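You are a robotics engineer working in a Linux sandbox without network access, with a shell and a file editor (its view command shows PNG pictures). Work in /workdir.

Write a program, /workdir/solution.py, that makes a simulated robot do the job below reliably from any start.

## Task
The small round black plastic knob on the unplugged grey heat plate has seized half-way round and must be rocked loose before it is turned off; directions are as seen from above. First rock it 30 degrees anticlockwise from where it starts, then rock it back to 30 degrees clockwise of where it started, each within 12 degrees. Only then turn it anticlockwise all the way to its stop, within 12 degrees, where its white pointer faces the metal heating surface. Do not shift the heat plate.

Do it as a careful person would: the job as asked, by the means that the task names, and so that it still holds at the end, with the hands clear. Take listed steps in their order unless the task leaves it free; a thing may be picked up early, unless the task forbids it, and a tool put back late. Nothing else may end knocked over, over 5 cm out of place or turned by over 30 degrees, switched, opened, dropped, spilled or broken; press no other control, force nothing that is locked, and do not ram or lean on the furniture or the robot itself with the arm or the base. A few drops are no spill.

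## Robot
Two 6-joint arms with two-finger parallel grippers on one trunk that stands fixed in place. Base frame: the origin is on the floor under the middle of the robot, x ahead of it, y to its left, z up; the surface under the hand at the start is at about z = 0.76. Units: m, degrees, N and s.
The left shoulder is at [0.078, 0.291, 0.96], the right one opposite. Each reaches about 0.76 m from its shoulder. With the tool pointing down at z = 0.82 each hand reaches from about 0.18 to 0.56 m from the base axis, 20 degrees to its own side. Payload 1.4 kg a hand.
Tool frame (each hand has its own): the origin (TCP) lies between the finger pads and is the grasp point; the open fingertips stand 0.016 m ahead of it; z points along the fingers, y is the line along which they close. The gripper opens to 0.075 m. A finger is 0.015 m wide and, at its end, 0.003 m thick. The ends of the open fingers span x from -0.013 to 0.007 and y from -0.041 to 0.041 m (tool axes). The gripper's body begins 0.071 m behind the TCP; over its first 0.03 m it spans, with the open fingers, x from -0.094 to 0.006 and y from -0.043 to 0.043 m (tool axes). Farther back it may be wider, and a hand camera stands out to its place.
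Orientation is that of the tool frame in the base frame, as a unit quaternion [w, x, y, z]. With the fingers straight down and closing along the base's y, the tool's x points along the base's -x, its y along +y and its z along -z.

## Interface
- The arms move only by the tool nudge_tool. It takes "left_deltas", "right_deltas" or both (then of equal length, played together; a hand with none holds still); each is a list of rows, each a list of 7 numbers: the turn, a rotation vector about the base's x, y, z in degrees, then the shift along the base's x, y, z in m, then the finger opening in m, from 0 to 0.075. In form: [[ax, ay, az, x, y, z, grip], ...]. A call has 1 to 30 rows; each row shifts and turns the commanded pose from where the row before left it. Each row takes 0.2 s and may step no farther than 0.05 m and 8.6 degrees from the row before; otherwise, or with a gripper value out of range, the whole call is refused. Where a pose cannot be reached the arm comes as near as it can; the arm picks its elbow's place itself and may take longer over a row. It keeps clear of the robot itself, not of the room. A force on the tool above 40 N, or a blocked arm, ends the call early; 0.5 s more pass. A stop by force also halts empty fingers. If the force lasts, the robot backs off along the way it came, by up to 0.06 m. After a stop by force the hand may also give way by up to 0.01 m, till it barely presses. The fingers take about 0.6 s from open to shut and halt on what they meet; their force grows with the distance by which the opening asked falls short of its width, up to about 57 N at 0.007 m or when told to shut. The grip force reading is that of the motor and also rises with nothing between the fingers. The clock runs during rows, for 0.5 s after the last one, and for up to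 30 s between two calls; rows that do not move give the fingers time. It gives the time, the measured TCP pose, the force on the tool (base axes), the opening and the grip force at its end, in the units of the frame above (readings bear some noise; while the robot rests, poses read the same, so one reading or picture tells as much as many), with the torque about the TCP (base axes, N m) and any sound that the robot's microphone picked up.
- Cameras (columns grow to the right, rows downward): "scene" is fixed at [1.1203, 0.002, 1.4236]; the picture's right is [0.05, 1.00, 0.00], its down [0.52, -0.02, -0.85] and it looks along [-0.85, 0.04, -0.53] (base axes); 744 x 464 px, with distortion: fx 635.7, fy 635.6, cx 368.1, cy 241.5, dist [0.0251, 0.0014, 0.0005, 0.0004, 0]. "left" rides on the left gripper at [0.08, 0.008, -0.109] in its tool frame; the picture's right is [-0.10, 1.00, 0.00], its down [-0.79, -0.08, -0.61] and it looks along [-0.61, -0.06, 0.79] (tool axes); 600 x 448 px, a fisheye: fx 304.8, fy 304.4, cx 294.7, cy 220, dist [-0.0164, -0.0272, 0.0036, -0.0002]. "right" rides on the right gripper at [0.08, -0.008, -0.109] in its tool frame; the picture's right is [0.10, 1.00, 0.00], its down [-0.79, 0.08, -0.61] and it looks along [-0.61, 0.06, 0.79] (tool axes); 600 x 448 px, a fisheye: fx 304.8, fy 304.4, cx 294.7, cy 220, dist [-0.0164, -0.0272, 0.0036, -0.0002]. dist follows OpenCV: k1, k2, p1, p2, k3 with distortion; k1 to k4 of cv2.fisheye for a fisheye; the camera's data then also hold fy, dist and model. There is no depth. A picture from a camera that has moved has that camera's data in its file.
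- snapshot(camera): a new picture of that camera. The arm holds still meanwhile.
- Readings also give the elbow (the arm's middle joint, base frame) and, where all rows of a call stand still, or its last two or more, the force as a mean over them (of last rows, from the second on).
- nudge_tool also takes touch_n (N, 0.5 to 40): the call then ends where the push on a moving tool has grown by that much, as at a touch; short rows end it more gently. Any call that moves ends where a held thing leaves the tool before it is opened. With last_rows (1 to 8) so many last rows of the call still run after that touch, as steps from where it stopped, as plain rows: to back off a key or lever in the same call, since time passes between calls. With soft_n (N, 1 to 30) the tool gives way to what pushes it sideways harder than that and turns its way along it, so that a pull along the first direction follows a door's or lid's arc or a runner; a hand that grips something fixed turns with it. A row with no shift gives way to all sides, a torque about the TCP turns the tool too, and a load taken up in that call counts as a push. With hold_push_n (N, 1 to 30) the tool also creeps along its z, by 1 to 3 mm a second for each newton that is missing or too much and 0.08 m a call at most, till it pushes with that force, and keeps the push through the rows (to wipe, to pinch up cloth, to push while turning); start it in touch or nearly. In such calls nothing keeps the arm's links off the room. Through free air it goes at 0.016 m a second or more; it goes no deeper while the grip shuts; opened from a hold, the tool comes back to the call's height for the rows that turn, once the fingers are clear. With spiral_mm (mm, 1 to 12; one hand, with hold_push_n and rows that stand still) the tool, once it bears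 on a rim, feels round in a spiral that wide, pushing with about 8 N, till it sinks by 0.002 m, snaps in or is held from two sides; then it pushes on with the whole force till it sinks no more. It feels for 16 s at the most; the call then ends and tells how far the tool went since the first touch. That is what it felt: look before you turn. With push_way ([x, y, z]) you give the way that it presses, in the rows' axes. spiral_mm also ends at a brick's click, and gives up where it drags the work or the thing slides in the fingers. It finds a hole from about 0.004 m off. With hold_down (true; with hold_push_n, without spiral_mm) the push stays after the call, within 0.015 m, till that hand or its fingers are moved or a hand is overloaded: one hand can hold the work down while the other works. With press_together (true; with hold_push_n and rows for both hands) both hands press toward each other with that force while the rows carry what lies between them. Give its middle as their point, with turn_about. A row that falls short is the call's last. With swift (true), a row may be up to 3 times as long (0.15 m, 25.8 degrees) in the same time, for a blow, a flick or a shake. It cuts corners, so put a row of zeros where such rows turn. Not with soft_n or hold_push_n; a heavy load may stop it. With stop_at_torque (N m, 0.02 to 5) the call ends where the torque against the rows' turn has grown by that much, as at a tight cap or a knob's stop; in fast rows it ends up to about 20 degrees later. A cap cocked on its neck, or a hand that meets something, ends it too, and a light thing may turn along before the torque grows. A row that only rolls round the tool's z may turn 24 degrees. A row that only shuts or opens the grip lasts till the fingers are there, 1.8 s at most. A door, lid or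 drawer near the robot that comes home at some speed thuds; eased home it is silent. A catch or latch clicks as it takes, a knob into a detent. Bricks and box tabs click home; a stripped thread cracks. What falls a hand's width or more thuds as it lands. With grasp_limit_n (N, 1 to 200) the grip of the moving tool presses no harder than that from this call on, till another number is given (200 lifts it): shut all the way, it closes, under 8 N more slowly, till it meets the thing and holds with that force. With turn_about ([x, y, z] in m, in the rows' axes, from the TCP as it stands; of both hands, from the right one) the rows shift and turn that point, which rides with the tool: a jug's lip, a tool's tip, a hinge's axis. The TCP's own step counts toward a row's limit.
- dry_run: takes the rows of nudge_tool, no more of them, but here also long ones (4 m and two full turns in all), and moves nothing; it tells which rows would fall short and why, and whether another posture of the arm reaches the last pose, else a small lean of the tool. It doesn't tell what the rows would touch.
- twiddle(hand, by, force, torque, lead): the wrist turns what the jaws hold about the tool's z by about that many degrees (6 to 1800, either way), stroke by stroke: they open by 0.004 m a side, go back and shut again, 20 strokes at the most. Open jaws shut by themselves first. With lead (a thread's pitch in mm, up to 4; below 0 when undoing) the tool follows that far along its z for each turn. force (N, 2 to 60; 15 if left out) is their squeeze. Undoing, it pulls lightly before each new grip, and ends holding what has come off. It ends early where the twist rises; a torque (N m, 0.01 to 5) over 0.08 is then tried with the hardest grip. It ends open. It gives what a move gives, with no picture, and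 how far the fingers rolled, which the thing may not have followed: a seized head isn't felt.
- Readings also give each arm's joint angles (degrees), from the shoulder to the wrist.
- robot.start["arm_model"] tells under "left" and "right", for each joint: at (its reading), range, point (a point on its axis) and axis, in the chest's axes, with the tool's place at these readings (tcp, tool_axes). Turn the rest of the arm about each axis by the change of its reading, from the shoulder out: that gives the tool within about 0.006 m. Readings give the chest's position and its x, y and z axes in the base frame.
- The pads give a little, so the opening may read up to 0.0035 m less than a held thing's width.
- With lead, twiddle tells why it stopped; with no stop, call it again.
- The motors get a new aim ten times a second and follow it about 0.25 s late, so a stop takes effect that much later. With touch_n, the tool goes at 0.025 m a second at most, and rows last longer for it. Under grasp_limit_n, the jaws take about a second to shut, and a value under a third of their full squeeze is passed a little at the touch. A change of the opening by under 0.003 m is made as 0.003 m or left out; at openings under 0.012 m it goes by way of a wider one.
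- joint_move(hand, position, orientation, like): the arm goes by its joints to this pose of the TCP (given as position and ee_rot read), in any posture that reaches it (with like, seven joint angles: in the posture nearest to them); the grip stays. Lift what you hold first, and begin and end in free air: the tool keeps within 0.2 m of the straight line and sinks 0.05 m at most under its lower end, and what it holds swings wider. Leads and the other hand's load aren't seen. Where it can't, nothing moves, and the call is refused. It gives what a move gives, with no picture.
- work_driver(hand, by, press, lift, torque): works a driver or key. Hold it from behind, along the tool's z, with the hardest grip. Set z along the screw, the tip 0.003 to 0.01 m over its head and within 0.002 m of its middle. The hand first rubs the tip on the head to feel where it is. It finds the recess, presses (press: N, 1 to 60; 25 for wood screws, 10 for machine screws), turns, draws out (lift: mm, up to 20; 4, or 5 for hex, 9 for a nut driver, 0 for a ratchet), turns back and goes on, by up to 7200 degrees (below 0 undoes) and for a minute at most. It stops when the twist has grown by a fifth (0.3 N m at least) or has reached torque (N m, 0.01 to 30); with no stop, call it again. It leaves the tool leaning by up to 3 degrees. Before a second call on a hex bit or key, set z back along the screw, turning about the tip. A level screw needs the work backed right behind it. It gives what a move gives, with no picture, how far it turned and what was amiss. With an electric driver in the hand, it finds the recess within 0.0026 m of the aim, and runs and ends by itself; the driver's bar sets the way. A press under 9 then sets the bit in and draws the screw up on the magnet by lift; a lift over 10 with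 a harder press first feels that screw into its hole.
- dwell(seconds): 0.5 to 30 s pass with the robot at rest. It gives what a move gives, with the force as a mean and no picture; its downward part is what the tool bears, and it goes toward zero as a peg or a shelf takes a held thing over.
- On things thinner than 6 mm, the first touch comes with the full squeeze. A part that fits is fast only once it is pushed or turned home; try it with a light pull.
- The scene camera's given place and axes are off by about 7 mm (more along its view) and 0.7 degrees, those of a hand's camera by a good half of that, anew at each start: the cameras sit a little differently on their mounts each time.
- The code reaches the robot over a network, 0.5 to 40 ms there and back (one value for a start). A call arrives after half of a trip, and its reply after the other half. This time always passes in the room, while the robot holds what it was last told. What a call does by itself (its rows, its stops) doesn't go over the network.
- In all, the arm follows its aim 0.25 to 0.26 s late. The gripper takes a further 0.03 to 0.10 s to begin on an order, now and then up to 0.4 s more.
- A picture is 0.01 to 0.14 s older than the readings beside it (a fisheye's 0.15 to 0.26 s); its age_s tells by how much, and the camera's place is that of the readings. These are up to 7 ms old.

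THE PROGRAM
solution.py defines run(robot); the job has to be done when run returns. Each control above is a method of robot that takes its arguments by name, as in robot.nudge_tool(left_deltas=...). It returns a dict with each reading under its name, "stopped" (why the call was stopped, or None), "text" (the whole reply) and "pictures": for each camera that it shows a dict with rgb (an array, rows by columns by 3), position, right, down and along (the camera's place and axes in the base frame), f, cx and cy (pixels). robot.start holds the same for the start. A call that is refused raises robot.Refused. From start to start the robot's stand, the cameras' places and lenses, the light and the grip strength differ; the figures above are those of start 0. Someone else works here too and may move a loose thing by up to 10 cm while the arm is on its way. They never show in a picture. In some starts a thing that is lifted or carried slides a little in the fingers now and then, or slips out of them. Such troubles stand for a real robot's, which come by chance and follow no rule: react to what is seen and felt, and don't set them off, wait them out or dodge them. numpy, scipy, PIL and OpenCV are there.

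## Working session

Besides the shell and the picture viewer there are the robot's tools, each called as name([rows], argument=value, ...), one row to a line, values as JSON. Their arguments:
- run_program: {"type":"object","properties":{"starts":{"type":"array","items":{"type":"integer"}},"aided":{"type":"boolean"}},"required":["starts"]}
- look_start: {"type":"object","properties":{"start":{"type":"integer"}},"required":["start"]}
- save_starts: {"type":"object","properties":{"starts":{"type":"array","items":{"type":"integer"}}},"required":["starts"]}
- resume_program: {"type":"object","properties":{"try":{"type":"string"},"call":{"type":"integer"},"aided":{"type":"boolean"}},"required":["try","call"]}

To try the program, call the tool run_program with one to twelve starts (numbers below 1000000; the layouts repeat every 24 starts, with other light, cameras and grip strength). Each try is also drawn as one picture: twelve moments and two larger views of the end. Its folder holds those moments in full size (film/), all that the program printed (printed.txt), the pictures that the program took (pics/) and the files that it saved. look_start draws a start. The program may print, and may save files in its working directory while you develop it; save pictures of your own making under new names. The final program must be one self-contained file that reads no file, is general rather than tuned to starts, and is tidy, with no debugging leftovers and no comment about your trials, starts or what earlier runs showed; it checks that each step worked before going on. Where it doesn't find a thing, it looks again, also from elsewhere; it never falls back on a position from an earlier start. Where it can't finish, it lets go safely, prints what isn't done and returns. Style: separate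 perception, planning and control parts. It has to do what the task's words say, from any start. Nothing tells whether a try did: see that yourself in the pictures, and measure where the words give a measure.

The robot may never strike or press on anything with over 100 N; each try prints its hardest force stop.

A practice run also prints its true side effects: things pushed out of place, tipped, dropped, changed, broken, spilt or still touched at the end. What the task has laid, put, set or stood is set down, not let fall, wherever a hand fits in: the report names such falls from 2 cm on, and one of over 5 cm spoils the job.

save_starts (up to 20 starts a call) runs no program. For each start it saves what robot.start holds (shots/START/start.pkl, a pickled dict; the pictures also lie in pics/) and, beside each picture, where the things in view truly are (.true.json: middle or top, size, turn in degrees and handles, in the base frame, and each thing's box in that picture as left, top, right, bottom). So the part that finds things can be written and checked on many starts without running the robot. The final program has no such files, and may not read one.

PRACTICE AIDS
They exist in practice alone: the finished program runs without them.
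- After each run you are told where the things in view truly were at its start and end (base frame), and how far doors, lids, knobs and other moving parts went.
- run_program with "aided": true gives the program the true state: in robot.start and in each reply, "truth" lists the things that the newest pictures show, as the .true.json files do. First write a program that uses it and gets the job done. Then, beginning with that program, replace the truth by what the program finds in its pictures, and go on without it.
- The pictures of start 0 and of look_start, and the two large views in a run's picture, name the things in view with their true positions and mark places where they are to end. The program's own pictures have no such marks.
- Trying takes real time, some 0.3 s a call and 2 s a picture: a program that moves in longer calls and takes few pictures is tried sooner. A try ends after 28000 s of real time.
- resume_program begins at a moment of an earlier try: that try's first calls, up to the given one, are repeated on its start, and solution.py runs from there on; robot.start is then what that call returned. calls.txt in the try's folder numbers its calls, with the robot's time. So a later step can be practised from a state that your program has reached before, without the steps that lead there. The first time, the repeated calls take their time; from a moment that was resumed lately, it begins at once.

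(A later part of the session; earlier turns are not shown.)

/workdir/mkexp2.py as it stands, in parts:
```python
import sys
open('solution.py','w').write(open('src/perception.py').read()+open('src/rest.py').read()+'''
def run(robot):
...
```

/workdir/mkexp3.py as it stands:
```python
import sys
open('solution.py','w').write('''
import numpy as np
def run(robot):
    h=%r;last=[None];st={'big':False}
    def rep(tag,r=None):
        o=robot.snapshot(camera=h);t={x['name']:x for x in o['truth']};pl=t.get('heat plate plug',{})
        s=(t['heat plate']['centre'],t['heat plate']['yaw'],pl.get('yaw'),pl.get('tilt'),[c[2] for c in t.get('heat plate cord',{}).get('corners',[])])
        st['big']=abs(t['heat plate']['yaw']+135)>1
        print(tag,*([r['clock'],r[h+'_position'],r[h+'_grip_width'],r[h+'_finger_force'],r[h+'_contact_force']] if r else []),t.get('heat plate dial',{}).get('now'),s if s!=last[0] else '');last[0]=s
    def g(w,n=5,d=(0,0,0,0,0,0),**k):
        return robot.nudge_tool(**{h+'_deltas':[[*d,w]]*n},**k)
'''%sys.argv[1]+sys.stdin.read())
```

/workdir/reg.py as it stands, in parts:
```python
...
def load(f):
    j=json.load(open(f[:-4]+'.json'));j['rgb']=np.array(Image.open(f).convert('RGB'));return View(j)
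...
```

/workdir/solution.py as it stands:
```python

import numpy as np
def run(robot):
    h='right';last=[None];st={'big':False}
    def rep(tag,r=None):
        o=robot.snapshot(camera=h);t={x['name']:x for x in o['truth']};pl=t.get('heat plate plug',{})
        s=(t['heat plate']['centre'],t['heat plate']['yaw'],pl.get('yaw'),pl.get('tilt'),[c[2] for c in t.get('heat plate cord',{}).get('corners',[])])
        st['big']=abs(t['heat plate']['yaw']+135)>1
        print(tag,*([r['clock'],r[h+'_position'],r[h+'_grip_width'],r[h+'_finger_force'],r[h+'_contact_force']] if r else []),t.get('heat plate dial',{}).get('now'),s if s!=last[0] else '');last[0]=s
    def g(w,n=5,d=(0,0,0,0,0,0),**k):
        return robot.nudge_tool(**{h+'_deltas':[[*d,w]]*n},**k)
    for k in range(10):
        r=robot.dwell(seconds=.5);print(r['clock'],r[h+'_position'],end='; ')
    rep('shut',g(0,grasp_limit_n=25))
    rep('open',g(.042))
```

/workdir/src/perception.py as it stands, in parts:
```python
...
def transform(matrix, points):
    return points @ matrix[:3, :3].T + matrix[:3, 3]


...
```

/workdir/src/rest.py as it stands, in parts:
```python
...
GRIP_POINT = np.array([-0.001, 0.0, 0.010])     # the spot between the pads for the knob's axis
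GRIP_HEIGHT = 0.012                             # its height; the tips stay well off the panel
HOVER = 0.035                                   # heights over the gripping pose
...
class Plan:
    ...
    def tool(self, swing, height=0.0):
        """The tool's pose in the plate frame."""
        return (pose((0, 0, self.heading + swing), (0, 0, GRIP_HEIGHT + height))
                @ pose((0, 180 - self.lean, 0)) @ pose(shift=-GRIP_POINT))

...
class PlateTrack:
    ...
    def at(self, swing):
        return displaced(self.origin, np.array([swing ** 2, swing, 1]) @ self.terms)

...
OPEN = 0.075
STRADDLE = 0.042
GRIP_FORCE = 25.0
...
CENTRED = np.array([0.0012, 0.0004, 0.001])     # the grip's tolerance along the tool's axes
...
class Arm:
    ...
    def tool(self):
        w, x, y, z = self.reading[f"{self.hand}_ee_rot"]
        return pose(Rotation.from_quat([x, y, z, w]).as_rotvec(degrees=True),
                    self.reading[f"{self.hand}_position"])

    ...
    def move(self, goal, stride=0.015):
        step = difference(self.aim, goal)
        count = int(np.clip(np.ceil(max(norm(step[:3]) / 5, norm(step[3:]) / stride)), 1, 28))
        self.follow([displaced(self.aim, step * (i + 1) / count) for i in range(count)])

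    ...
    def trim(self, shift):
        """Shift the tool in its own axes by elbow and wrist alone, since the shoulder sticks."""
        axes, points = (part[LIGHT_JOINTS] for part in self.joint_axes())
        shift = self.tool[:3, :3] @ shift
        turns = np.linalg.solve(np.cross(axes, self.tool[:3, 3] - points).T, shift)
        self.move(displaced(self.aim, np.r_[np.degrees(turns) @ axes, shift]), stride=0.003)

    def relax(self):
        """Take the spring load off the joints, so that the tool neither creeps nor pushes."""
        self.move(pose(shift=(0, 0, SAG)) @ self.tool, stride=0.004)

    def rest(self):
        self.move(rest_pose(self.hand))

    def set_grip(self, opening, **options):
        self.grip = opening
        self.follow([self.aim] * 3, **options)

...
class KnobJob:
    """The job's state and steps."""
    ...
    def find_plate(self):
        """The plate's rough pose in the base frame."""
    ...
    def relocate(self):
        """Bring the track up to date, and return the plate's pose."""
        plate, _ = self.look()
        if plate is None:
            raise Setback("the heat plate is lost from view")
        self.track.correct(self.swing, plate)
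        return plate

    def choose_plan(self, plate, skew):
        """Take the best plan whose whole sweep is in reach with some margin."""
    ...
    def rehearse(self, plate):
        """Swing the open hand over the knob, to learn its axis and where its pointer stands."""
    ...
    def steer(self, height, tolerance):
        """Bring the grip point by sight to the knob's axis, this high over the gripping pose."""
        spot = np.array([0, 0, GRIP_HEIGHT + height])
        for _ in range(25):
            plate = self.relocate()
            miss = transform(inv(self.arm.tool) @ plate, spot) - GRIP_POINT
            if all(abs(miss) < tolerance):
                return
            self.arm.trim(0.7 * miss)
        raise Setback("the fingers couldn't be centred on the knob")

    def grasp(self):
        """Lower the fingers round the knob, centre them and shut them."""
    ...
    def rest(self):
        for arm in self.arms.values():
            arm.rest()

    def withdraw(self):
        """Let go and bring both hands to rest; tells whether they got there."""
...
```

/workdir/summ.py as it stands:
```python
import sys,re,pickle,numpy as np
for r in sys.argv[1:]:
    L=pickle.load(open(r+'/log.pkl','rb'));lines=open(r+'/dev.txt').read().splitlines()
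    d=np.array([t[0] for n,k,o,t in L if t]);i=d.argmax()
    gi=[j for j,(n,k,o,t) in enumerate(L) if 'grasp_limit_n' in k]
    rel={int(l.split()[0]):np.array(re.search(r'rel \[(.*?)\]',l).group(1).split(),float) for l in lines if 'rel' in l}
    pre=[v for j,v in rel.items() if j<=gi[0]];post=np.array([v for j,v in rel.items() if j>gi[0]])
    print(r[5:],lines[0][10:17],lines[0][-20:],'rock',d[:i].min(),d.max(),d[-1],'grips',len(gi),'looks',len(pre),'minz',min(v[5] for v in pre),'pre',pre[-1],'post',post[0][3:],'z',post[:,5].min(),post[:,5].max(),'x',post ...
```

resume_program(try="018_start14", call=43, aided=true)

```text
start 14: the program ran to its end; ended at 58 s after 14 calls; force stops 0; side effects: none; picture: runs/019_start14/film.png
truly, at the start (base frame, m): heat plate dial middle [0.476, -0.026, 0.812], turned to 90.0 degrees (shut 0.0, open 180.0); bottle cap middle [0.346, -0.361, 0.883], turned -135.0 degrees; heat plate plug middle [0.488, -0.219, 0.781], turned -136.0 degrees; small dish middle [0.41, -0.297, 0.771], turned -135.0 degrees; heat plate cord middle [0.53, -0.154, 0.813]; alcohol bottle middle [0.346, -0.361, 0.824], turned -135.0 degrees; bottom cover middle [0.219, -0.24, 0.762], turned -133.0 degrees; phone middle [0.53, -0.375, 0.764], turned -131.0 degrees; heat plate middle [0.559, -0.064, 0.785], turned -135.0 degrees; phone middle [0.47, -0.442, 0.764], turned -138.0 degrees; small taped carton middle [0.641, -0.243, 0.771], turned -107.0 degrees; screen cloth middle [0.28, -0.445, 0.761], its own corners [[0.282, -0.344, 0.761], [0.183, -0.44, 0.761], [0.277, -0.542, 0.761], [0.375, -0.445, 0.761]], 100% lying open; battery tester middle [0.375, -0.53, 0.771], turned -135.0 degrees; tester contact pins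 middle [0.418, -0.538, 0.778], slid to -0.0 (shut 0.0, open 0.002); test key middle [0.337, -0.532, 0.776], slid to -0.0 (shut 0.0, open 0.002); sealed antistatic bag middle [0.747, -0.154, 0.762]
truly, at the end (base frame, m): heat plate dial middle [0.476, -0.026, 0.812], turned to 90.0 degrees (shut 0.0, open 180.0); heat plate middle [0.559, -0.064, 0.785], turned -135.0 degrees; heat plate cord middle [0.53, -0.154, 0.813]; heat plate plug middle [0.488, -0.219, 0.781], turned -136.0 degrees; precision screwdriver middle [0.654, 0.172, 0.767], turned 39.0 degrees; notebook cover middle [0.736, 0.029, 0.77], turned to -0.0 degrees (shut 0.0, open 180.0); notebook middle [0.736, 0.029, 0.765], turned -140.0 degrees; small taped carton middle [0.641, -0.243, 0.771], turned -107.0 degrees; memory stick middle [0.737, 0.047, 0.775], turned -132.0 degrees; small dish middle [0.41, -0.297, 0.771], turned -135.0 degrees; earbud case lid middle [0.759, 0.006, 0.788], turned to -0.0 degrees (shut 0.0, open 105.0); earbud case middle [0.759, 0.006, 0.777], turned -143.0 degrees; bottom cover middle [0.219, -0.24, 0.762], turned -133.0 degrees; toothbrush middle [0.729, 0.188, 0.77], turned -31.0 degrees; tweezers leg middle [0.707, 0.233, 0.768], turned to -0.0 degrees (shut 0.0, open 5.0); alcohol bottle middle [0.346, -0.361, 0.824], turned -135.0 degrees
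truly, parts that move: heat plate dial turns from 0 (shut) to 180 (open) degrees: 90 at the start, 90 to 90 on the way, 90 at the end; tester contact pins slides from 0 (shut) to 2 (open) mm: -0 at the start, -0 to -0 on the way, -0 at the end; test key slides from 0 (shut) to 2 (open) mm: -0 at the start, -0 to -0 on the way, -0 at the end; silver driver swivel turns from 0 (shut) to 360 (open) degrees: -0 at the start, -0 to -0 on the way, -0 at the end; notebook cover turns from 0 (shut) to 180 (open) degrees: -0 at the start, -0 to -0 on the way, -0 at the end; earbud case lid turns from 0 (shut) to 105 (open) degrees: -0 at the start, -0 to -0 on the way, -0 at the end; tweezers leg turns from 0 (shut) to 5 (open) degrees: -0 at the start, -0 to -0 on the way, -0 at the end
45.2 [0.4743, -0.0285, 0.8226]; 46.2 [0.4743, -0.0285, 0.8227]; 47.2 [0.4744, -0.0285, 0.8228]; 48.2 [0.4744, -0.0285, 0.8228]; 49.2 [0.4745, -0.0284, 0.8229]; 50.2 [0.4745, -0.0284, 0.823]; 51.2 [0.4746, -0.0284, 0.823]; 52.2 [0.4746, -0.0283, 0.823]; 53.2 [0.4747, -0.0283, 0.823]; 54.2 [0.4747, -0.0283, 0.8231]; shut 56.5 [0.4739, -0.0287, 0.8255] 0.0234 23.3 [2.7, 2.4, 0.6] 90.0 ([0.559, -0.064, 0.785], -135.0, -136.0, 1, [0.782, 0.812, 0.802, 0.793])
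open 58.2 [0.4739, -0.0288, 0.8255] 0.0425 0.1 [3.2, 1.2, 0.2] 90.0
```

```bash
cd /workdir && python mkexp3.py right <<'EOF'
    rep('same',g(.042))
    rep('narrow',g(.032))
    rep('wide',g(.042))
    rep('ease',g(.042,2,(0,0,0,0,0,-.0012)))
    rep('shut',g(0,grasp_limit_n=25))
    rep('open',g(.042))
EOF
```

```text
(no output)
```

resume_program(try="018_start14", call=43, aided=true)

```text
start 14: the program ran to its end; ended at 54 s after 12 calls; force stops 0; side effects: none; picture: runs/020_start14/film.png
truly, at the start (base frame, m): heat plate dial middle [0.476, -0.026, 0.812], turned to 90.0 degrees (shut 0.0, open 180.0); bottle cap middle [0.346, -0.361, 0.883], turned -135.0 degrees; heat plate plug middle [0.488, -0.219, 0.781], turned -136.0 degrees; small dish middle [0.41, -0.297, 0.771], turned -135.0 degrees; heat plate cord middle [0.53, -0.154, 0.813]; alcohol bottle middle [0.346, -0.361, 0.824], turned -135.0 degrees; bottom cover middle [0.219, -0.24, 0.762], turned -133.0 degrees; phone middle [0.53, -0.375, 0.764], turned -131.0 degrees; heat plate middle [0.559, -0.064, 0.785], turned -135.0 degrees; phone middle [0.47, -0.442, 0.764], turned -138.0 degrees; small taped carton middle [0.641, -0.243, 0.771], turned -107.0 degrees; screen cloth middle [0.28, -0.445, 0.761], its own corners [[0.282, -0.344, 0.761], [0.183, -0.44, 0.761], [0.277, -0.542, 0.761], [0.375, -0.445, 0.761]], 100% lying open; battery tester middle [0.375, -0.53, 0.771], turned -135.0 degrees; tester contact pins middle [0.418, -0.538, 0.778], slid to -0.0 (shut 0.0, open 0.002); test key middle [0.337, -0.532, 0.776], slid to -0.0 (shut 0.0, open 0.002); sealed antistatic bag middle [0.747, -0.154, 0.762]
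truly, at the end (base frame, m): heat plate dial middle [0.476, -0.026, 0.812], turned to 89.9 degrees (shut 0.0, open 180.0); heat plate middle [0.559, -0.064, 0.785], turned -135.0 degrees; heat plate cord middle [0.53, -0.154, 0.813]; heat plate plug middle [0.488, -0.219, 0.781], turned -136.0 degrees; precision screwdriver middle [0.654, 0.172, 0.767], turned 39.0 degrees; notebook cover middle [0.736, 0.029, 0.77], turned to -0.0 degrees (shut 0.0, open 180.0); notebook middle [0.736, 0.029, 0.765], turned -140.0 degrees; small taped carton middle [0.641, -0.243, 0.771], turned -107.0 degrees; memory stick middle [0.737, 0.047, 0.775], turned -132.0 degrees; small dish middle [0.41, -0.297, 0.771], turned -135.0 degrees; earbud case lid middle [0.759, 0.006, 0.788], turned to -0.0 degrees (shut 0.0, open 105.0); earbud case middle [0.759, 0.006, 0.777], turned -143.0 degrees; toothbrush middle [0.729, 0.188, 0.77], turned -31.0 degrees; bottom cover middle [0.219, -0.24, 0.762], turned -133.0 degrees; tweezers leg middle [0.707, 0.233, 0.768], turned to -0.0 degrees (shut 0.0, open 5.0); alcohol bottle middle [0.346, -0.361, 0.824], turned -135.0 degrees
truly, parts that move: heat plate dial turns from 0 (shut) to 180 (open) degrees: 90 at the start, 89.9 to 90 on the way, 89.9 at the end; tester contact pins slides from 0 (shut) to 2 (open) mm: -0 at the start, -0 to -0 on the way, -0 at the end; test key slides from 0 (shut) to 2 (open) mm: -0 at the start, -0 to -0 on the way, -0 at the end; notebook cover turns from 0 (shut) to 180 (open) degrees: -0 at the start, -0 to -0 on the way, -0 at the end; earbud case lid turns from 0 (shut) to 105 (open) degrees: -0 at the start, -0 to -0 on the way, -0 at the end; tweezers leg turns from 0 (shut) to 5 (open) degrees: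 -0 at the start, -0 to -0 on the way, -0 at the end
same 45.7 [0.4743, -0.0285, 0.8225] 0.0421 0.1 [-1.4, -2.9, -1.8] 90.0 ([0.559, -0.064, 0.785], -135.0, -136.0, 1, [0.782, 0.812, 0.802, 0.793])
narrow 47.5 [0.4745, -0.0287, 0.8232] 0.032 0.0 [0.0, -1.2, -0.9] 90.0 
wide 49.2 [0.4747, -0.0282, 0.8257] 0.0421 0.1 [-2.9, -1.7, -0.1] 90.0 
ease 50.1 [0.4749, -0.0285, 0.8257] 0.0421 0.1 [-1.9, -0.8, -1.5] 90.0 
shut 52.6 [0.4756, -0.0286, 0.8253] 0.0234 23.8 [2.4, 2.4, 0.5] 89.9 
open 54.3 [0.4758, -0.0286, 0.8248] 0.0425 0.1 [1.6, 1.4, 0.9] 89.9
```

```bash
cd /workdir && python - <<'EOF'
s=open('src/rest.py').read()
s=s.replace('''            self.arm.trim(0.7 * miss)
''','''            self.arm.trim(0.7 * miss)
            self.arm.jiggle()
''')
s=s.replace('''    def relax(self):''','''    def jiggle(self):
        """Work the fingers to and fro, so that sticking joints slip now and not in the grasp."""
        for opening in (self.grip - 0.008, self.grip):
            self.set_grip(opening)

    def relax(self):''')
s=s.replace("STRADDLE = 0.042","STRADDLE = 0.044")
open('src/rest.py','w').write(s)
EOF
cat src/perception.py src/rest.py src/dev.py > solution.py
```

```text
(no output)
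```

run_program(starts=[14,9,2,6,16,17], aided=true)

```text
start 14: the program ran to its end; ended at 120 s after 96 calls; force stops 0; side effects: none; picture: runs/021_start14/film.png
truly, at the start (base frame, m): heat plate dial middle [0.476, -0.026, 0.812], turned to 90.0 degrees (shut 0.0, open 180.0); bottle cap middle [0.346, -0.361, 0.883], turned -135.0 degrees; heat plate plug middle [0.488, -0.219, 0.781], turned -136.0 degrees; small dish middle [0.41, -0.297, 0.771], turned -135.0 degrees; heat plate cord middle [0.53, -0.154, 0.813]; alcohol bottle middle [0.346, -0.361, 0.824], turned -135.0 degrees; bottom cover middle [0.219, -0.24, 0.762], turned -133.0 degrees; phone middle [0.53, -0.375, 0.764], turned -131.0 degrees; heat plate middle [0.559, -0.064, 0.785], turned -135.0 degrees; phone middle [0.47, -0.442, 0.764], turned -138.0 degrees; small taped carton middle [0.641, -0.243, 0.771], turned -107.0 degrees; screen cloth middle [0.28, -0.445, 0.761], its own corners [[0.282, -0.344, 0.761], [0.183, -0.44, 0.761], [0.277, -0.542, 0.761], [0.375, -0.445, 0.761]], 100% lying open; battery tester middle [0.375, -0.53, 0.771], turned -135.0 degrees; tester contact pins middle [0.418, -0.538, 0.778], slid to -0.0 (shut 0.0, open 0.002); test key middle [0.337, -0.532, 0.776], slid to -0.0 (shut 0.0, open 0.002); sealed antistatic bag middle [0.747, -0.154, 0.762]
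truly, at the end (base frame, m): heat plate dial middle [0.476, -0.026, 0.812], turned to 0.0 degrees (shut 0.0, open 180.0); bottle cap middle [0.346, -0.361, 0.883], turned -135.0 degrees; bottom cover middle [0.219, -0.24, 0.762], turned -133.0 degrees; alcohol bottle middle [0.346, -0.361, 0.824], turned -135.0 degrees; small dish middle [0.41, -0.297, 0.771], turned -135.0 degrees; heat plate plug middle [0.488, -0.219, 0.781], turned -136.0 degrees; screen cloth middle [0.28, -0.445, 0.761], its own corners [[0.282, -0.344, 0.761], [0.183, -0.44, 0.761], [0.277, -0.542, 0.761], [0.375, -0.445, 0.761]], 100% lying open; heat plate cord middle [0.53, -0.154, 0.813]; phone middle [0.47, -0.442, 0.764], turned -138.0 degrees; test key middle [0.337, -0.532, 0.776], slid to -0.0 (shut 0.0, open 0.002); phone middle [0.53, -0.375, 0.764], turned -131.0 degrees; heat plate middle [0.559, -0.064, 0.785], turned -135.0 degrees; battery tester middle [0.375, -0.53, 0.771], turned -135.0 degrees; small taped carton middle [0.641, -0.243, 0.771], turned -107.0 degrees
truly, parts that move: heat plate dial turns from 0 (shut) to 180 (open) degrees: 90 at the start, -0 to 120.2 on the way, 0 at the end; tester contact pins slides from 0 (shut) to 2 (open) mm: -0 at the start, -0 to -0 on the way, -0 at the end; test key slides from 0 (shut) to 2 (open) mm: -0 at the start, -0 to -0 on the way, -0 at the end; silver driver swivel turns from 0 (shut) to 360 (open) degrees: -0 at the start, -0 to -0 on the way, -0 at the end; notebook cover turns from 0 (shut) to 180 (open) degrees: -0 at the start, -0 to -0 on the way, -0 at the end; earbud case lid turns from 0 (shut) to 105 (open) degrees: -0 at the start, -0 to -0 on the way, -0 at the end; tweezers leg turns from 0 (shut)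 to 5 (open) degrees: -0 at the start, -0 to -0 on the way, -0 at the end
The pointer starts at -90.2 degrees from OFF.
Rocked to -61.1 degrees.
Rocked to -119.6 degrees.
Done: the knob is at its stop, 0.3 degrees from OFF by sight.

start 9: the program ran to its end; ended at 120 s after 94 calls; force stops 0; side effects: none; picture: runs/021_start9/film.png
truly, at the start (base frame, m): heat plate dial middle [0.405, 0.045, 0.812], turned to 90.0 degrees (shut 0.0, open 180.0); bottle cap middle [0.276, -0.29, 0.883], turned -135.0 degrees; heat plate cord middle [0.459, -0.083, 0.813]; heat plate plug middle [0.417, -0.148, 0.781], turned -136.0 degrees; bottom cover middle [0.149, -0.17, 0.762], turned -133.0 degrees; small dish middle [0.339, -0.226, 0.771], turned -135.0 degrees; alcohol bottle middle [0.276, -0.29, 0.824], turned -135.0 degrees; heat plate middle [0.488, 0.007, 0.785], turned -135.0 degrees; precision screwdriver middle [0.584, 0.243, 0.767], turned 39.0 degrees; opening card middle [0.564, 0.359, 0.763], turned -110.0 degrees; silver driver swivel middle [0.623, 0.195, 0.77], turned to -0.0 degrees (shut 0.0, open 360.0); tweezers leg middle [0.636, 0.304, 0.768], turned to -0.0 degrees (shut 0.0, open 5.0); tweezers middle [0.646, 0.306, 0.768], turned -20.0 degrees; toothbrush middle [0.658, 0.259, 0.77], turned -30.0 degrees; phone middle [0.46, -0.304, 0.764], turned -131.0 degrees; spudger middle [0.651, 0.325, 0.765], turned 166.0 degrees
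truly, at the end (base frame, m): heat plate dial middle [0.405, 0.045, 0.812], turned to 0.0 degrees (shut 0.0, open 180.0); bottle cap middle [0.276, -0.29, 0.883], turned -135.0 degrees; alcohol bottle middle [0.276, -0.29, 0.824], turned -135.0 degrees; small dish middle [0.339, -0.226, 0.771], turned -135.0 degrees; bottom cover middle [0.149, -0.17, 0.762], turned -133.0 degrees; heat plate plug middle [0.417, -0.148, 0.781], turned -136.0 degrees; screen cloth middle [0.209, -0.374, 0.761], its own corners [[0.211, -0.273, 0.761], [0.113, -0.37, 0.761], [0.206, -0.471, 0.761], [0.304, -0.374, 0.761]], 100% lying open; heat plate cord middle [0.459, -0.083, 0.813]; phone middle [0.4, -0.371, 0.764], turned -138.0 degrees; phone middle [0.46, -0.304, 0.764], turned -131.0 degrees; test key middle [0.266, -0.461, 0.776], slid to -0.0 (shut 0.0, open 0.002); battery tester middle [0.304, -0.46, 0.771], turned -135.0 degrees; heat plate middle [0.488, 0.007, 0.785], turned -135.0 degrees; small taped carton middle [0.571, -0.172, 0.771], turned -107.0 degrees; precision screwdriver middle [0.584, 0.243, 0.767], turned 39.0 degrees; opening card middle [0.564, 0.359, 0.763], turned -110.0 degrees
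truly, parts that move: heat plate dial turns from 0 (shut) to 180 (open) degrees: 90 at the start, -0 to 119.8 on the way, 0 at the end; silver driver swivel turns from 0 (shut) to 360 (open) degrees: -0 at the start, -0 to -0 on the way, -0 at the end; tweezers leg turns from 0 (shut) to 5 (open) degrees: -0 at the start, -0 to -0 on the way, -0 at the end; test key slides from 0 (shut) to 2 (open) mm: -0 at the start, -0 to -0 on the way, -0 at the end; notebook cover turns from 0 (shut) to 180 (open) degrees: -0 at the start, -0 to -0 on the way, -0 at the end; earbud case lid turns from 0 (shut) to 105 (open) degrees: -0 at the start, -0 to -0 on the way, -0 at the end
The pointer starts at -90.4 degrees from OFF.
Rocked to -60.6 degrees.
Rocked to -118.6 degrees.
Done: the knob is at its stop, 0.7 degrees from OFF by sight.

start 2: the program ran to its end; ended at 166 s after 109 calls; force stops 0; side effects: heat plate plug tipped; heat plate was pushed out of place; heat plate cord was pushed out of place; picture: runs/021_start2/film.png
truly, at the start (base frame, m): heat plate dial middle [0.476, -0.026, 0.812], turned to 90.0 degrees (shut 0.0, open 180.0); bottle cap middle [0.347, -0.361, 0.883], turned -135.0 degrees; bottom cover middle [0.219, -0.24, 0.762], turned -133.0 degrees; heat plate plug middle [0.488, -0.219, 0.781], turned -136.0 degrees; alcohol bottle middle [0.347, -0.361, 0.824], turned -135.0 degrees; heat plate cord middle [0.53, -0.154, 0.813]; small dish middle [0.41, -0.297, 0.771], turned -135.0 degrees; heat plate middle [0.559, -0.063, 0.785], turned -135.0 degrees; precision screwdriver middle [0.654, 0.172, 0.767], turned 39.0 degrees; screen cloth middle [0.28, -0.445, 0.761], its own corners [[0.282, -0.344,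 0.761], [0.184, -0.44, 0.761], [0.277, -0.541, 0.761], [0.375, -0.445, 0.761]], 100% lying open; silver driver swivel middle [0.693, 0.124, 0.77], turned to -0.0 degrees (shut 0.0, open 360.0); phone middle [0.53, -0.375, 0.764], turned -131.0 degrees; phone middle [0.47, -0.442, 0.764], turned -138.0 degrees; small taped carton middle [0.641, -0.242, 0.771], turned -107.0 degrees; tweezers leg middle [0.707, 0.234, 0.768], turned to -0.0 degrees (shut 0.0, open 5.0); memory stick middle [0.737, 0.047, 0.775], turned -132.0 degrees
truly, at the end (base frame, m): heat plate dial middle [0.49, -0.023, 0.812], turned to 0.5 degrees (shut 0.0, open 180.0); bottle cap middle [0.347, -0.361, 0.883], turned -135.0 degrees; bottom cover middle [0.219, -0.24, 0.762], turned -133.0 degrees; alcohol bottle middle [0.347, -0.361, 0.824], turned -135.0 degrees; small dish middle [0.41, -0.297, 0.771], turned -135.0 degrees; screen cloth middle [0.28, -0.445, 0.761], its own corners [[0.282, -0.344, 0.761], [0.184, -0.44, 0.761], [0.277, -0.541, 0.761], [0.375, -0.445, 0.761]], 100% lying open; phone middle [0.47, -0.442, 0.764], turned -138.0 degrees; test key middle [0.337, -0.532, 0.776], slid to -0.0 (shut 0.0, open 0.002); phone middle [0.53, -0.375, 0.764], turned -131.0 degrees; heat plate plug middle [0.577, -0.183, 0.777], turned -94.0 degrees; heat plate cord middle [0.603, -0.118, 0.831]; battery tester middle [0.375, -0.53, 0.771], turned -135.0 degrees; heat plate middle [0.581, -0.012, 0.785], turned -104.0 degrees; small taped carton middle [0.641, -0.242, 0.771], turned -107.0 degrees
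truly, parts that move: heat plate dial turns from 0 (shut) to 180 (open) degrees: 90 at the start, -0 to 119.4 on the way, 0.5 at the end; silver driver swivel turns from 0 (shut) to 360 (open) degrees: -0 at the start, -0 to -0 on the way, -0 at the end; tweezers leg turns from 0 (shut) to 5 (open) degrees: -0 at the start, -0 to -0 on the way, -0 at the end; test key slides from 0 (shut) to 2 (open) mm: -0 at the start, -0 to -0 on the way, -0 at the end; notebook cover turns from 0 (shut) to 180 (open) degrees: -0 at the start, -0 to -0 on the way, -0 at the end; earbud case lid turns from 0 (shut) to 105 (open) degrees: -0 at the start, -0 to -0 on the way, -0 at the end
The pointer starts at -89.7 degrees from OFF.
Rocked to -59.3 degrees.
Rocked to -119.2 degrees.
Letting go, because the released knob isn't seen to be at OFF.
Done: the knob is at its stop, -0.5 degrees from OFF by sight.

start 6: the program ran to its end; ended at 117 s after 90 calls; force stops 0; side effects: none; picture: runs/021_start6/film.png
truly, at the start (base frame, m): heat plate dial middle [0.405, 0.045, 0.812], turned to 90.0 degrees (shut 0.0, open 180.0); heat plate cord middle [0.459, -0.083, 0.813]; heat plate plug middle [0.417, -0.148, 0.781], turned -136.0 degrees; bottle cap middle [0.276, -0.29, 0.883], turned -135.0 degrees; heat plate middle [0.488, 0.007, 0.785], turned -135.0 degrees; small dish middle [0.339, -0.226, 0.771], turned -135.0 degrees; alcohol bottle middle [0.276, -0.29, 0.824], turned -135.0 degrees; precision screwdriver middle [0.584, 0.243, 0.767], turned 39.0 degrees; bottom cover middle [0.148, -0.17, 0.762], turned -133.0 degrees; silver driver swivel middle [0.623, 0.195, 0.77], turned to -0.0 degrees (shut 0.0, open 360.0); opening card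 middle [0.564, 0.359, 0.763], turned -110.0 degrees; small taped carton middle [0.571, -0.172, 0.771], turned -107.0 degrees; phone middle [0.46, -0.304, 0.764], turned -131.0 degrees; memory stick middle [0.666, 0.117, 0.775], turned -132.0 degrees; tweezers leg middle [0.637, 0.304, 0.768], turned to -0.0 degrees (shut 0.0, open 5.0); notebook cover middle [0.665, 0.1, 0.77], turned to -0.0 degrees (shut 0.0, open 180.0)
truly, at the end (base frame, m): heat plate dial middle [0.405, 0.045, 0.812], turned to 0.0 degrees (shut 0.0, open 180.0); bottle cap middle [0.276, -0.29, 0.883], turned -135.0 degrees; alcohol bottle middle [0.276, -0.29, 0.824], turned -135.0 degrees; small dish middle [0.339, -0.226, 0.771], turned -135.0 degrees; bottom cover middle [0.148, -0.17, 0.762], turned -133.0 degrees; heat plate plug middle [0.417, -0.148, 0.781], turned -136.0 degrees; screen cloth middle [0.209, -0.374, 0.761], its own corners [[0.211, -0.273, 0.761], [0.113, -0.37, 0.761], [0.206, -0.471, 0.761], [0.304, -0.374, 0.761]], 100% lying open; heat plate cord middle [0.459, -0.083, 0.813]; phone middle [0.4, -0.371, 0.764], turned -138.0 degrees; phone middle [0.46, -0.304, 0.764], turned -131.0 degrees; test key middle [0.266, -0.461, 0.776], slid to -0.0 (shut 0.0, open 0.002); battery tester middle [0.304, -0.46, 0.771], turned -135.0 degrees; heat plate middle [0.488, 0.007, 0.785], turned -135.0 degrees; small taped carton middle [0.571, -0.172, 0.771], turned -107.0 degrees; precision screwdriver middle [0.584, 0.243, 0.767], turned 39.0 degrees; opening card middle [0.564, 0.359, 0.763], turned -110.0 degrees
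truly, parts that move: heat plate dial turns from 0 (shut) to 180 (open) degrees: 90 at the start, -0 to 119.3 on the way, 0 at the end; silver driver swivel turns from 0 (shut) to 360 (open) degrees: -0 at the start, -0 to -0 on the way, -0 at the end; tweezers leg turns from 0 (shut) to 5 (open) degrees: -0 at the start, -0 to -0 on the way, -0 at the end; notebook cover turns from 0 (shut) to 180 (open) degrees: -0 at the start, -0 to -0 on the way, -0 at the end; test key slides from 0 (shut) to 2 (open) mm: -0 at the start, -0 to -0 on the way, -0 at the end; earbud case lid turns from 0 (shut) to 105 (open) degrees: -0 at the start, -0 to -0 on the way, -0 at the end
The pointer starts at -90.0 degrees from OFF.
Rocked to -59.2 degrees.
Rocked to -117.7 degrees.
Done: the knob is at its stop, 0.7 degrees from OFF by sight.

start 16: the program ran to its end; ended at 110 s after 85 calls; force stops 0; side effects: none; picture: runs/021_start16/film.png
truly, at the start (base frame, m): heat plate dial middle [0.441, 0.009, 0.812], turned to 90.0 degrees (shut 0.0, open 180.0); heat plate plug middle [0.453, -0.183, 0.781], turned -136.0 degrees; heat plate cord middle [0.494, -0.118, 0.813]; bottle cap middle [0.311, -0.325, 0.883], turned -135.0 degrees; small dish middle [0.375, -0.262, 0.771], turned -135.0 degrees; alcohol bottle middle [0.311, -0.325, 0.824], turned -135.0 degrees; heat plate middle [0.523, -0.028, 0.785], turned -135.0 degrees; bottom cover middle [0.184, -0.205, 0.762], turned -133.0 degrees; phone middle [0.495, -0.339, 0.764], turned -131.0 degrees; small taped carton middle [0.606, -0.207, 0.771], turned -107.0 degrees; phone middle [0.435, -0.407, 0.764], turned -138.0 degrees; screen cloth middle [0.244, -0.409, 0.761], its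 own corners [[0.246, -0.308, 0.761], [0.148, -0.405, 0.761], [0.241, -0.506, 0.761], [0.339, -0.41, 0.761]], 100% lying open; sealed antistatic bag middle [0.712, -0.118, 0.762]; battery tester middle [0.339, -0.495, 0.771], turned -135.0 degrees; tester contact pins middle [0.383, -0.503, 0.778], slid to -0.0 (shut 0.0, open 0.002); test key middle [0.301, -0.496, 0.776], slid to -0.0 (shut 0.0, open 0.002)
truly, at the end (base frame, m): heat plate dial middle [0.441, 0.009, 0.812], turned to 0.0 degrees (shut 0.0, open 180.0); bottle cap middle [0.311, -0.325, 0.883], turned -135.0 degrees; alcohol bottle middle [0.311, -0.325, 0.824], turned -135.0 degrees; bottom cover middle [0.184, -0.205, 0.762], turned -133.0 degrees; small dish middle [0.375, -0.262, 0.771], turned -135.0 degrees; heat plate plug middle [0.453, -0.183, 0.781], turned -136.0 degrees; screen cloth middle [0.244, -0.409, 0.761], its own corners [[0.246, -0.308, 0.761], [0.148, -0.405, 0.761], [0.241, -0.506, 0.761], [0.339, -0.41, 0.761]], 100% lying open; heat plate cord middle [0.494, -0.119, 0.813]; phone middle [0.435, -0.407, 0.764], turned -138.0 degrees; test key middle [0.301, -0.496, 0.776], slid to -0.0 (shut 0.0, open 0.002); phone middle [0.495, -0.339, 0.764], turned -131.0 degrees; battery tester middle [0.339, -0.495, 0.771], turned -135.0 degrees; heat plate middle [0.523, -0.028, 0.785], turned -135.0 degrees; small taped carton middle [0.606, -0.207, 0.771], turned -107.0 degrees; opening card middle [0.6, 0.324, 0.763], turned -110.0 degrees; precision screwdriver middle [0.619, 0.207, 0.767], turned 39.0 degrees
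truly, parts that move: heat plate dial turns from 0 (shut) to 180 (open) degrees: 90 at the start, -0 to 120.9 on the way, 0 at the end; tester contact pins slides from 0 (shut) to 2 (open) mm: -0 at the start, -0 to -0 on the way, -0 at the end; test key slides from 0 (shut) to 2 (open) mm: -0 at the start, -0 to -0 on the way, -0 at the end; silver driver swivel turns from 0 (shut) to 360 (open) degrees: -0 at the start, -0 to -0 on the way, -0 at the end; notebook cover turns from 0 (shut) to 180 (open) degrees: -0 at the start, -0 to -0 on the way, -0 at the end; earbud case lid turns from 0 (shut) to 105 (open) degrees: -0 at the start, -0 to -0 on the way, -0 at the end
The pointer starts at -89.7 degrees from OFF.
Rocked to -60.7 degrees.
Rocked to -120.1 degrees.
Done: the knob is at its stop, 0.8 degrees from OFF by sight.

start 17: the program ran to its end; ended at 120 s after 93 calls; force stops 0; side effects: none; picture: runs/021_start17/film.png
truly, at the start (base frame, m): heat plate dial middle [0.476, -0.026, 0.812], turned to 90.0 degrees (shut 0.0, open 180.0); bottle cap middle [0.346, -0.361, 0.883], turned -135.0 degrees; heat plate plug middle [0.488, -0.219, 0.781], turned -136.0 degrees; heat plate cord middle [0.53, -0.154, 0.813]; small dish middle [0.41, -0.297, 0.771], turned -135.0 degrees; bottom cover middle [0.219, -0.24, 0.762], turned -133.0 degrees; alcohol bottle middle [0.346, -0.361, 0.824], turned -135.0 degrees; heat plate middle [0.559, -0.064, 0.785], turned -135.0 degrees; phone middle [0.53, -0.375, 0.764], turned -131.0 degrees; screen cloth middle [0.28, -0.445, 0.761], its own corners [[0.282, -0.344, 0.761], [0.183, -0.44, 0.761], [0.277, -0.542, 0.761], [0.375, -0.445, 0.761]], 100% lying open; small taped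 carton middle [0.641, -0.243, 0.771], turned -107.0 degrees; phone middle [0.47, -0.442, 0.764], turned -138.0 degrees; test key middle [0.337, -0.532, 0.776], slid to -0.0 (shut 0.0, open 0.002); battery tester middle [0.375, -0.53, 0.771], turned -135.0 degrees; tester contact pins middle [0.418, -0.538, 0.778], slid to -0.0 (shut 0.0, open 0.002); sealed antistatic bag middle [0.747, -0.154, 0.762]
truly, at the end (base frame, m): heat plate dial middle [0.476, -0.026, 0.812], turned to 0.0 degrees (shut 0.0, open 180.0); bottle cap middle [0.346, -0.361, 0.883], turned -135.0 degrees; bottom cover middle [0.219, -0.24, 0.762], turned -133.0 degrees; alcohol bottle middle [0.346, -0.361, 0.824], turned -135.0 degrees; small dish middle [0.41, -0.297, 0.771], turned -135.0 degrees; heat plate plug middle [0.488, -0.219, 0.781], turned -136.0 degrees; screen cloth middle [0.28, -0.445, 0.761], its own corners [[0.282, -0.344, 0.761], [0.183, -0.44, 0.761], [0.277, -0.542, 0.761], [0.375, -0.445, 0.761]], 100% lying open; heat plate cord middle [0.53, -0.154, 0.813]; phone middle [0.47, -0.442, 0.764], turned -138.0 degrees; test key middle [0.337, -0.532, 0.776], slid to -0.0 (shut 0.0, open 0.002); phone middle [0.53, -0.375, 0.764], turned -131.0 degrees; heat plate middle [0.559, -0.064, 0.785], turned -135.0 degrees; battery tester middle [0.375, -0.53, 0.771], turned -135.0 degrees; small taped carton middle [0.641, -0.243, 0.771], turned -107.0 degrees
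truly, parts that move: heat plate dial turns from 0 (shut) to 180 (open) degrees: 90 at the start, 0 to 119.6 on the way, 0 at the end; test key slides from 0 (shut) to 2 (open) mm: -0 at the start, -0 to -0 on the way, -0 at the end; tester contact pins slides from 0 (shut) to 2 (open) mm: -0 at the start, -0 to -0 on the way, -0 at the end; notebook cover turns from 0 (shut) to 180 (open) degrees: -0 at the start, -0 to -0 on the way, -0 at the end; earbud case lid turns from 0 (shut) to 105 (open) degrees: -0 at the start, -0 to -0 on the way, -0 at the end; silver driver swivel turns from 0 (shut) to 360 (open) degrees: -0 at the start, -0 to -0 on the way, -0 at the end; tweezers leg turns from 0 (shut) to 5 (open) degrees: -0 at the start, -0 to -0 on the way, -0 at the end
The pointer starts at -90.0 degrees from OFF.
Rocked to -60.2 degrees.
Rocked to -119.6 degrees.
Done: the knob is at its stop, 0.8 degrees from OFF by sight.
```

```bash
cd /workdir && python summ.py runs/021*; python - <<'EOF'
import pickle,numpy as np
L=pickle.load(open('runs/021_start2/log.pkl','rb'));last=None
for i,(n,k,o,t) in enumerate(L[:95]):
    if n=='nudge_tool' and i>36 and 'right_deltas' in k:
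        print(i+1,o['clock'],k['right_deltas'][0][6],o['right_position'],o['right_grip_width'],o.get('right_mean force'),t)
EOF
```

```text
021_start14 'right' lean=19.0, sweep=68) rock 61.0 120.2 0.0 grips 1 looks 11 minz 1.0 pre [ 0.6 -1.3  0.1  0.5 -0.   1. ] post [ 0.3 -0.1  0.6] z 0.2 0.8 x 0.1 0.7 {0.782}
021_start16 'left', lean=13.5, sweep=68) rock 61.9 120.9 0.0 grips 1 looks 9 minz 0.5 pre [ 0.  -0.4 -0.4 -0.3  0.1  0.5] post [-0.3  0.1  0.5] z 0.4 0.7 x -0.4 -0.1 {0.782}
021_start17 'right' lean=13.5, sweep=68) rock 60.9 119.6 0.0 grips 1 looks 11 minz -1.9 pre [ 0.3 -0.3 -0.4 -0.7 -0.1 -0.8] post [-0.9 -0.1 -0.4] z -1.0 -0.3 x -0.9 -0.4 {0.782}
021_start2 'right' lean=13.5, sweep=68) rock 60.7 119.4 0.5 grips 1 looks 9 minz -0.1 pre [ 0.3  0.3 -0.4 -0.2  0.2 -0.1] post [-0.4 -0.  -1. ] z -1.5 -0.8 x -0.6 -0.1 {0.782, 0.784}
021_start6 'left', lean=13.5, sweep=68) rock 60.5 119.3 0.0 grips 1 looks 10 minz 0.9 pre [ 0.7 -2.2 -0.4 -0.   0.3  0.9] post [-0.1  0.1  0.9] z 0.6 1.1 x -0.1 0.2 {0.782}
021_start9 'left', lean=13.5, sweep=68) rock 60.7 119.8 0.0 grips 1 looks 11 minz -0.6 pre [ 0.8 -1.5 -0.2 -0.4 -0.2 -0.6] post [-0.4 -0.1 -0.6] z -1.1 -0.5 x -0.4 -0.1 {0.782}
38 60.0 0.044 [0.4732, -0.0287, 0.8269] 0.044 [2.16, 1.82, 0.64] (90.0, [0.476, -0.026, 0.802], -135.0, 0.782)
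41 61.4 0.044 [0.4739, -0.0289, 0.8268] 0.044 [-0.24, -0.12, 1.13] (90.0, [0.476, -0.026, 0.802], -135.0, 0.782)
42 62.9 0.036 [0.4739, -0.0289, 0.8268] 0.036 [-0.58, -0.29, 0.94] (90.0, [0.476, -0.026, 0.802], -135.0, 0.782)
43 64.7 0.044 [0.4744, -0.0285, 0.826] 0.044 [2.03, 1.34, 0.95] (90.0, [0.476, -0.026, 0.802], -135.0, 0.782)
45 65.9 0.044 [0.4741, -0.0282, 0.8255] 0.044 [2.34, 1.82, 1.16] (90.0, [0.476, -0.026, 0.802], -135.0, 0.782)
46 67.6 0.036 [0.4735, -0.0289, 0.8242] 0.036 [-0.12, 0.17, 0.7] (90.0, [0.476, -0.026, 0.802], -135.0, 0.782)
47 69.4 0.044 [0.4739, -0.0285, 0.8241] 0.044 [1.81, 1.49, 0.83] (90.0, [0.476, -0.026, 0.802], -135.0, 0.782)
49 72.0 0.0 [0.4739, -0.0286, 0.823] 0.0232 [-0.4, 0.1, 0.54] (90.0, [0.476, -0.026, 0.802], -135.0, 0.784)
50 73.1 0.0 [0.4738, -0.0283, 0.8232] 0.0232 [-5.05, -3.6, -1.33] (90.0, [0.476, -0.026, 0.802], -135.0, 0.784)
52 75.6 0.0 [0.473, -0.0298, 0.8231] 0.0232 [2.19, 2.37, 0.42] (75.9, [0.476, -0.026, 0.802], -135.0, 0.784)
54 78.0 0.0 [0.4716, -0.0307, 0.8233] 0.0232 [6.55, 4.45, 1.33] (60.7, [0.476, -0.026, 0.802], -135.0, 0.784)
56 80.4 0.0 [0.4725, -0.0297, 0.8233] 0.0232 [-2.95, -2.55, -1.61] (74.3, [0.476, -0.026, 0.802], -135.0, 0.784)
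58 82.9 0.0 [0.4738, -0.0287, 0.8231] 0.0232 [-4.38, -3.33, -1.33] (89.2, [0.476, -0.026, 0.802], -135.0, 0.784)
60 85.3 0.0 [0.475, -0.0275, 0.8229] 0.0232 [-9.0, -6.08, -2.25] (104.2, [0.476, -0.026, 0.802], -135.0, 0.784)
62 87.8 0.0 [0.4765, -0.0269, 0.8232] 0.0232 [-4.25, -3.2, -1.44] (119.4, [0.476, -0.026, 0.802], -135.0, 0.784)
64 90.2 0.0 [0.4751, -0.0276, 0.8234] 0.0232 [6.74, 5.35, 1.26] (105.5, [0.476, -0.026, 0.802], -135.0, 0.784)
66 92.7 0.0 [0.4738, -0.0283, 0.8231] 0.0232 [7.27, 5.03, 1.53] (90.6, [0.476, -0.026, 0.802], -135.0, 0.784)
68 95.1 0.0 [0.4727, -0.0295, 0.8231] 0.0232 [2.08, 1.98, -0.16] (75.5, [0.476, -0.026, 0.802], -135.0, 0.784)
70 97.6 0.0 [0.4718, -0.0308, 0.8232] 0.0232 [-7.17, -4.6, -1.91] (60.5, [0.476, -0.026, 0.802], -135.0, 0.784)
72 100.0 0.0 [0.4714, -0.0325, 0.8232] 0.0232 [-0.28, 0.25, -0.26] (45.3, [0.476, -0.026, 0.802], -135.0, 0.784)
74 102.5 0.0 [0.4708, -0.0332, 0.8235] 0.0232 [-2.87, -1.58, -0.74] (30.8, [0.476, -0.026, 0.802], -135.0, 0.784)
76 104.9 0.0 [0.4709, -0.0347, 0.8235] 0.0232 [-4.5, -2.73, -1.34] (15.8, [0.476, -0.026, 0.802], -135.0, 0.784)
78 107.2 0.0 [0.4718, -0.0366, 0.8234] 0.0232 [-7.28, -4.35, -1.65] (0.3, [0.476, -0.026, 0.802], -135.0, 0.784)
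80 108.4 0.0 [0.4718, -0.0367, 0.8234] 0.0232 [-1.0, -0.5, -0.97] (-0.0, [0.476, -0.026, 0.802], -135.0, 0.784)
81 109.5 0.0 [0.4718, -0.0367, 0.8234] 0.0232 [-4.82, -2.1, -0.85] (-0.0, [0.476, -0.026, 0.802], -135.0, 0.784)
82 110.7 0.0 [0.4718, -0.0366, 0.8234] 0.0232 [-7.92, -5.09, -1.71] (0.0, [0.476, -0.026, 0.802], -135.0, 0.784)
83 112.4 0.044 [0.4761, -0.0347, 0.8265] 0.0443 [-5.5, -3.29, -0.79] (0.5, [0.491, -0.023, 0.802], -104.0, 0.784)
84 115.5 0.044 [0.4731, -0.046, 0.865] 0.0443 [-1.81, -0.34, -2.07] (0.5, [0.49, -0.023, 0.802], -104.0, 0.784)
85 117.3 0.075 [0.4736, -0.046, 0.8656] 0.075 [4.82, 3.41, -0.11] (0.5, [0.49, -0.023, 0.802], -104.0, 0.784)
88 124.2 0.075 [0.2527, -0.2189, 0.9891] 0.075 [2.37, 1.07, 1.06] (0.5, [0.49, -0.023, 0.802], -104.0, 0.784)
94 138.2 0.075 [0.2523, -0.2191, 0.9889] 0.075 [1.4, 0.74, 0.63] (0.5, [0.49, -0.023, 0.802], -104.0, 0.784)
```

```bash
cd /workdir && cat > mkexp4.py <<'EOF'
import sys
open('solution.py','w').write(open('src/perception.py').read()+open('src/rest.py').read()+'''
def run(robot):
    np.set_printoptions(linewidth=200,suppress=True)
    F=open('dev.txt','w');cnt={}
    job=KnobJob(robot);job.withdraw();plate=job.find_plate();job.rest();job.choose_plan(plate,0);job.rehearse(plate)
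    a,plan=job.arm,job.plan;h=a.hand;job.swing=-30.;a.grip=STRADDLE
    rng=np.random.default_rng(int(plate[0,3]*1e7))
    a.move(job.track.at(-30)@plan.tool(-30,HOVER));a.move(job.relocate()@plan.tool(-30,.02));a.relax()
    job.steer(.014,.003);job.steer(.005,.002)
    def state():
        t={x['name']:x for x in a.reading['truth']}
        if 'heat plate cord' not in t or 'heat plate' not in t: t={x['name']:x for x in robot.snapshot(camera='scene')['truth']}
        if 'heat plate cord' not in t or abs(t['heat plate']['yaw']+135)>1: return 'JUMP'
        return 'TWITCH' if min(c[2] for c in t['heat plate cord']['corners'])>.7835 else ''
    def trial(name,close):
        try: job.steer(0,CENTRED*[1.3,1.2,1.3])
        except Setback as e: print(e,state());return True
        if state(): print('before',state());return True
        m=transform(inv(a.tool)@job.track.at(-30),np.array([0,0,GRIP_HEIGHT]))-GRIP_POINT;t0=a.reading['clock'];p0=a.tool
        try: close()
        except Setback as e: print(e)
        s=state();cnt[name]=cnt.get(name,0)+1
        line=(name,cnt[name],(m*1000).round(1),round(a.reading['clock']-t0,1),a.opening,a.reading[h+'_finger_force'],((inv(p0)@a.tool)[:3,3]*1000).round(1),s)
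        a.set_grip(STRADDLE);line+=(state(),)
        print(*line,file=F,flush=True)
        if state(): print(*line)
        return bool(state())
    lim=lambda n:(lambda:a.set_grip(0.,grasp_limit_n=n))
'''+sys.stdin.read()+'''
    print(cnt)
''')
EOF
python mkexp4.py <<'EOF'
    for n in [45,200]*25+[25]*30:
        if trial(n,lim(n)): break
EOF
```

```text
(no output)
```

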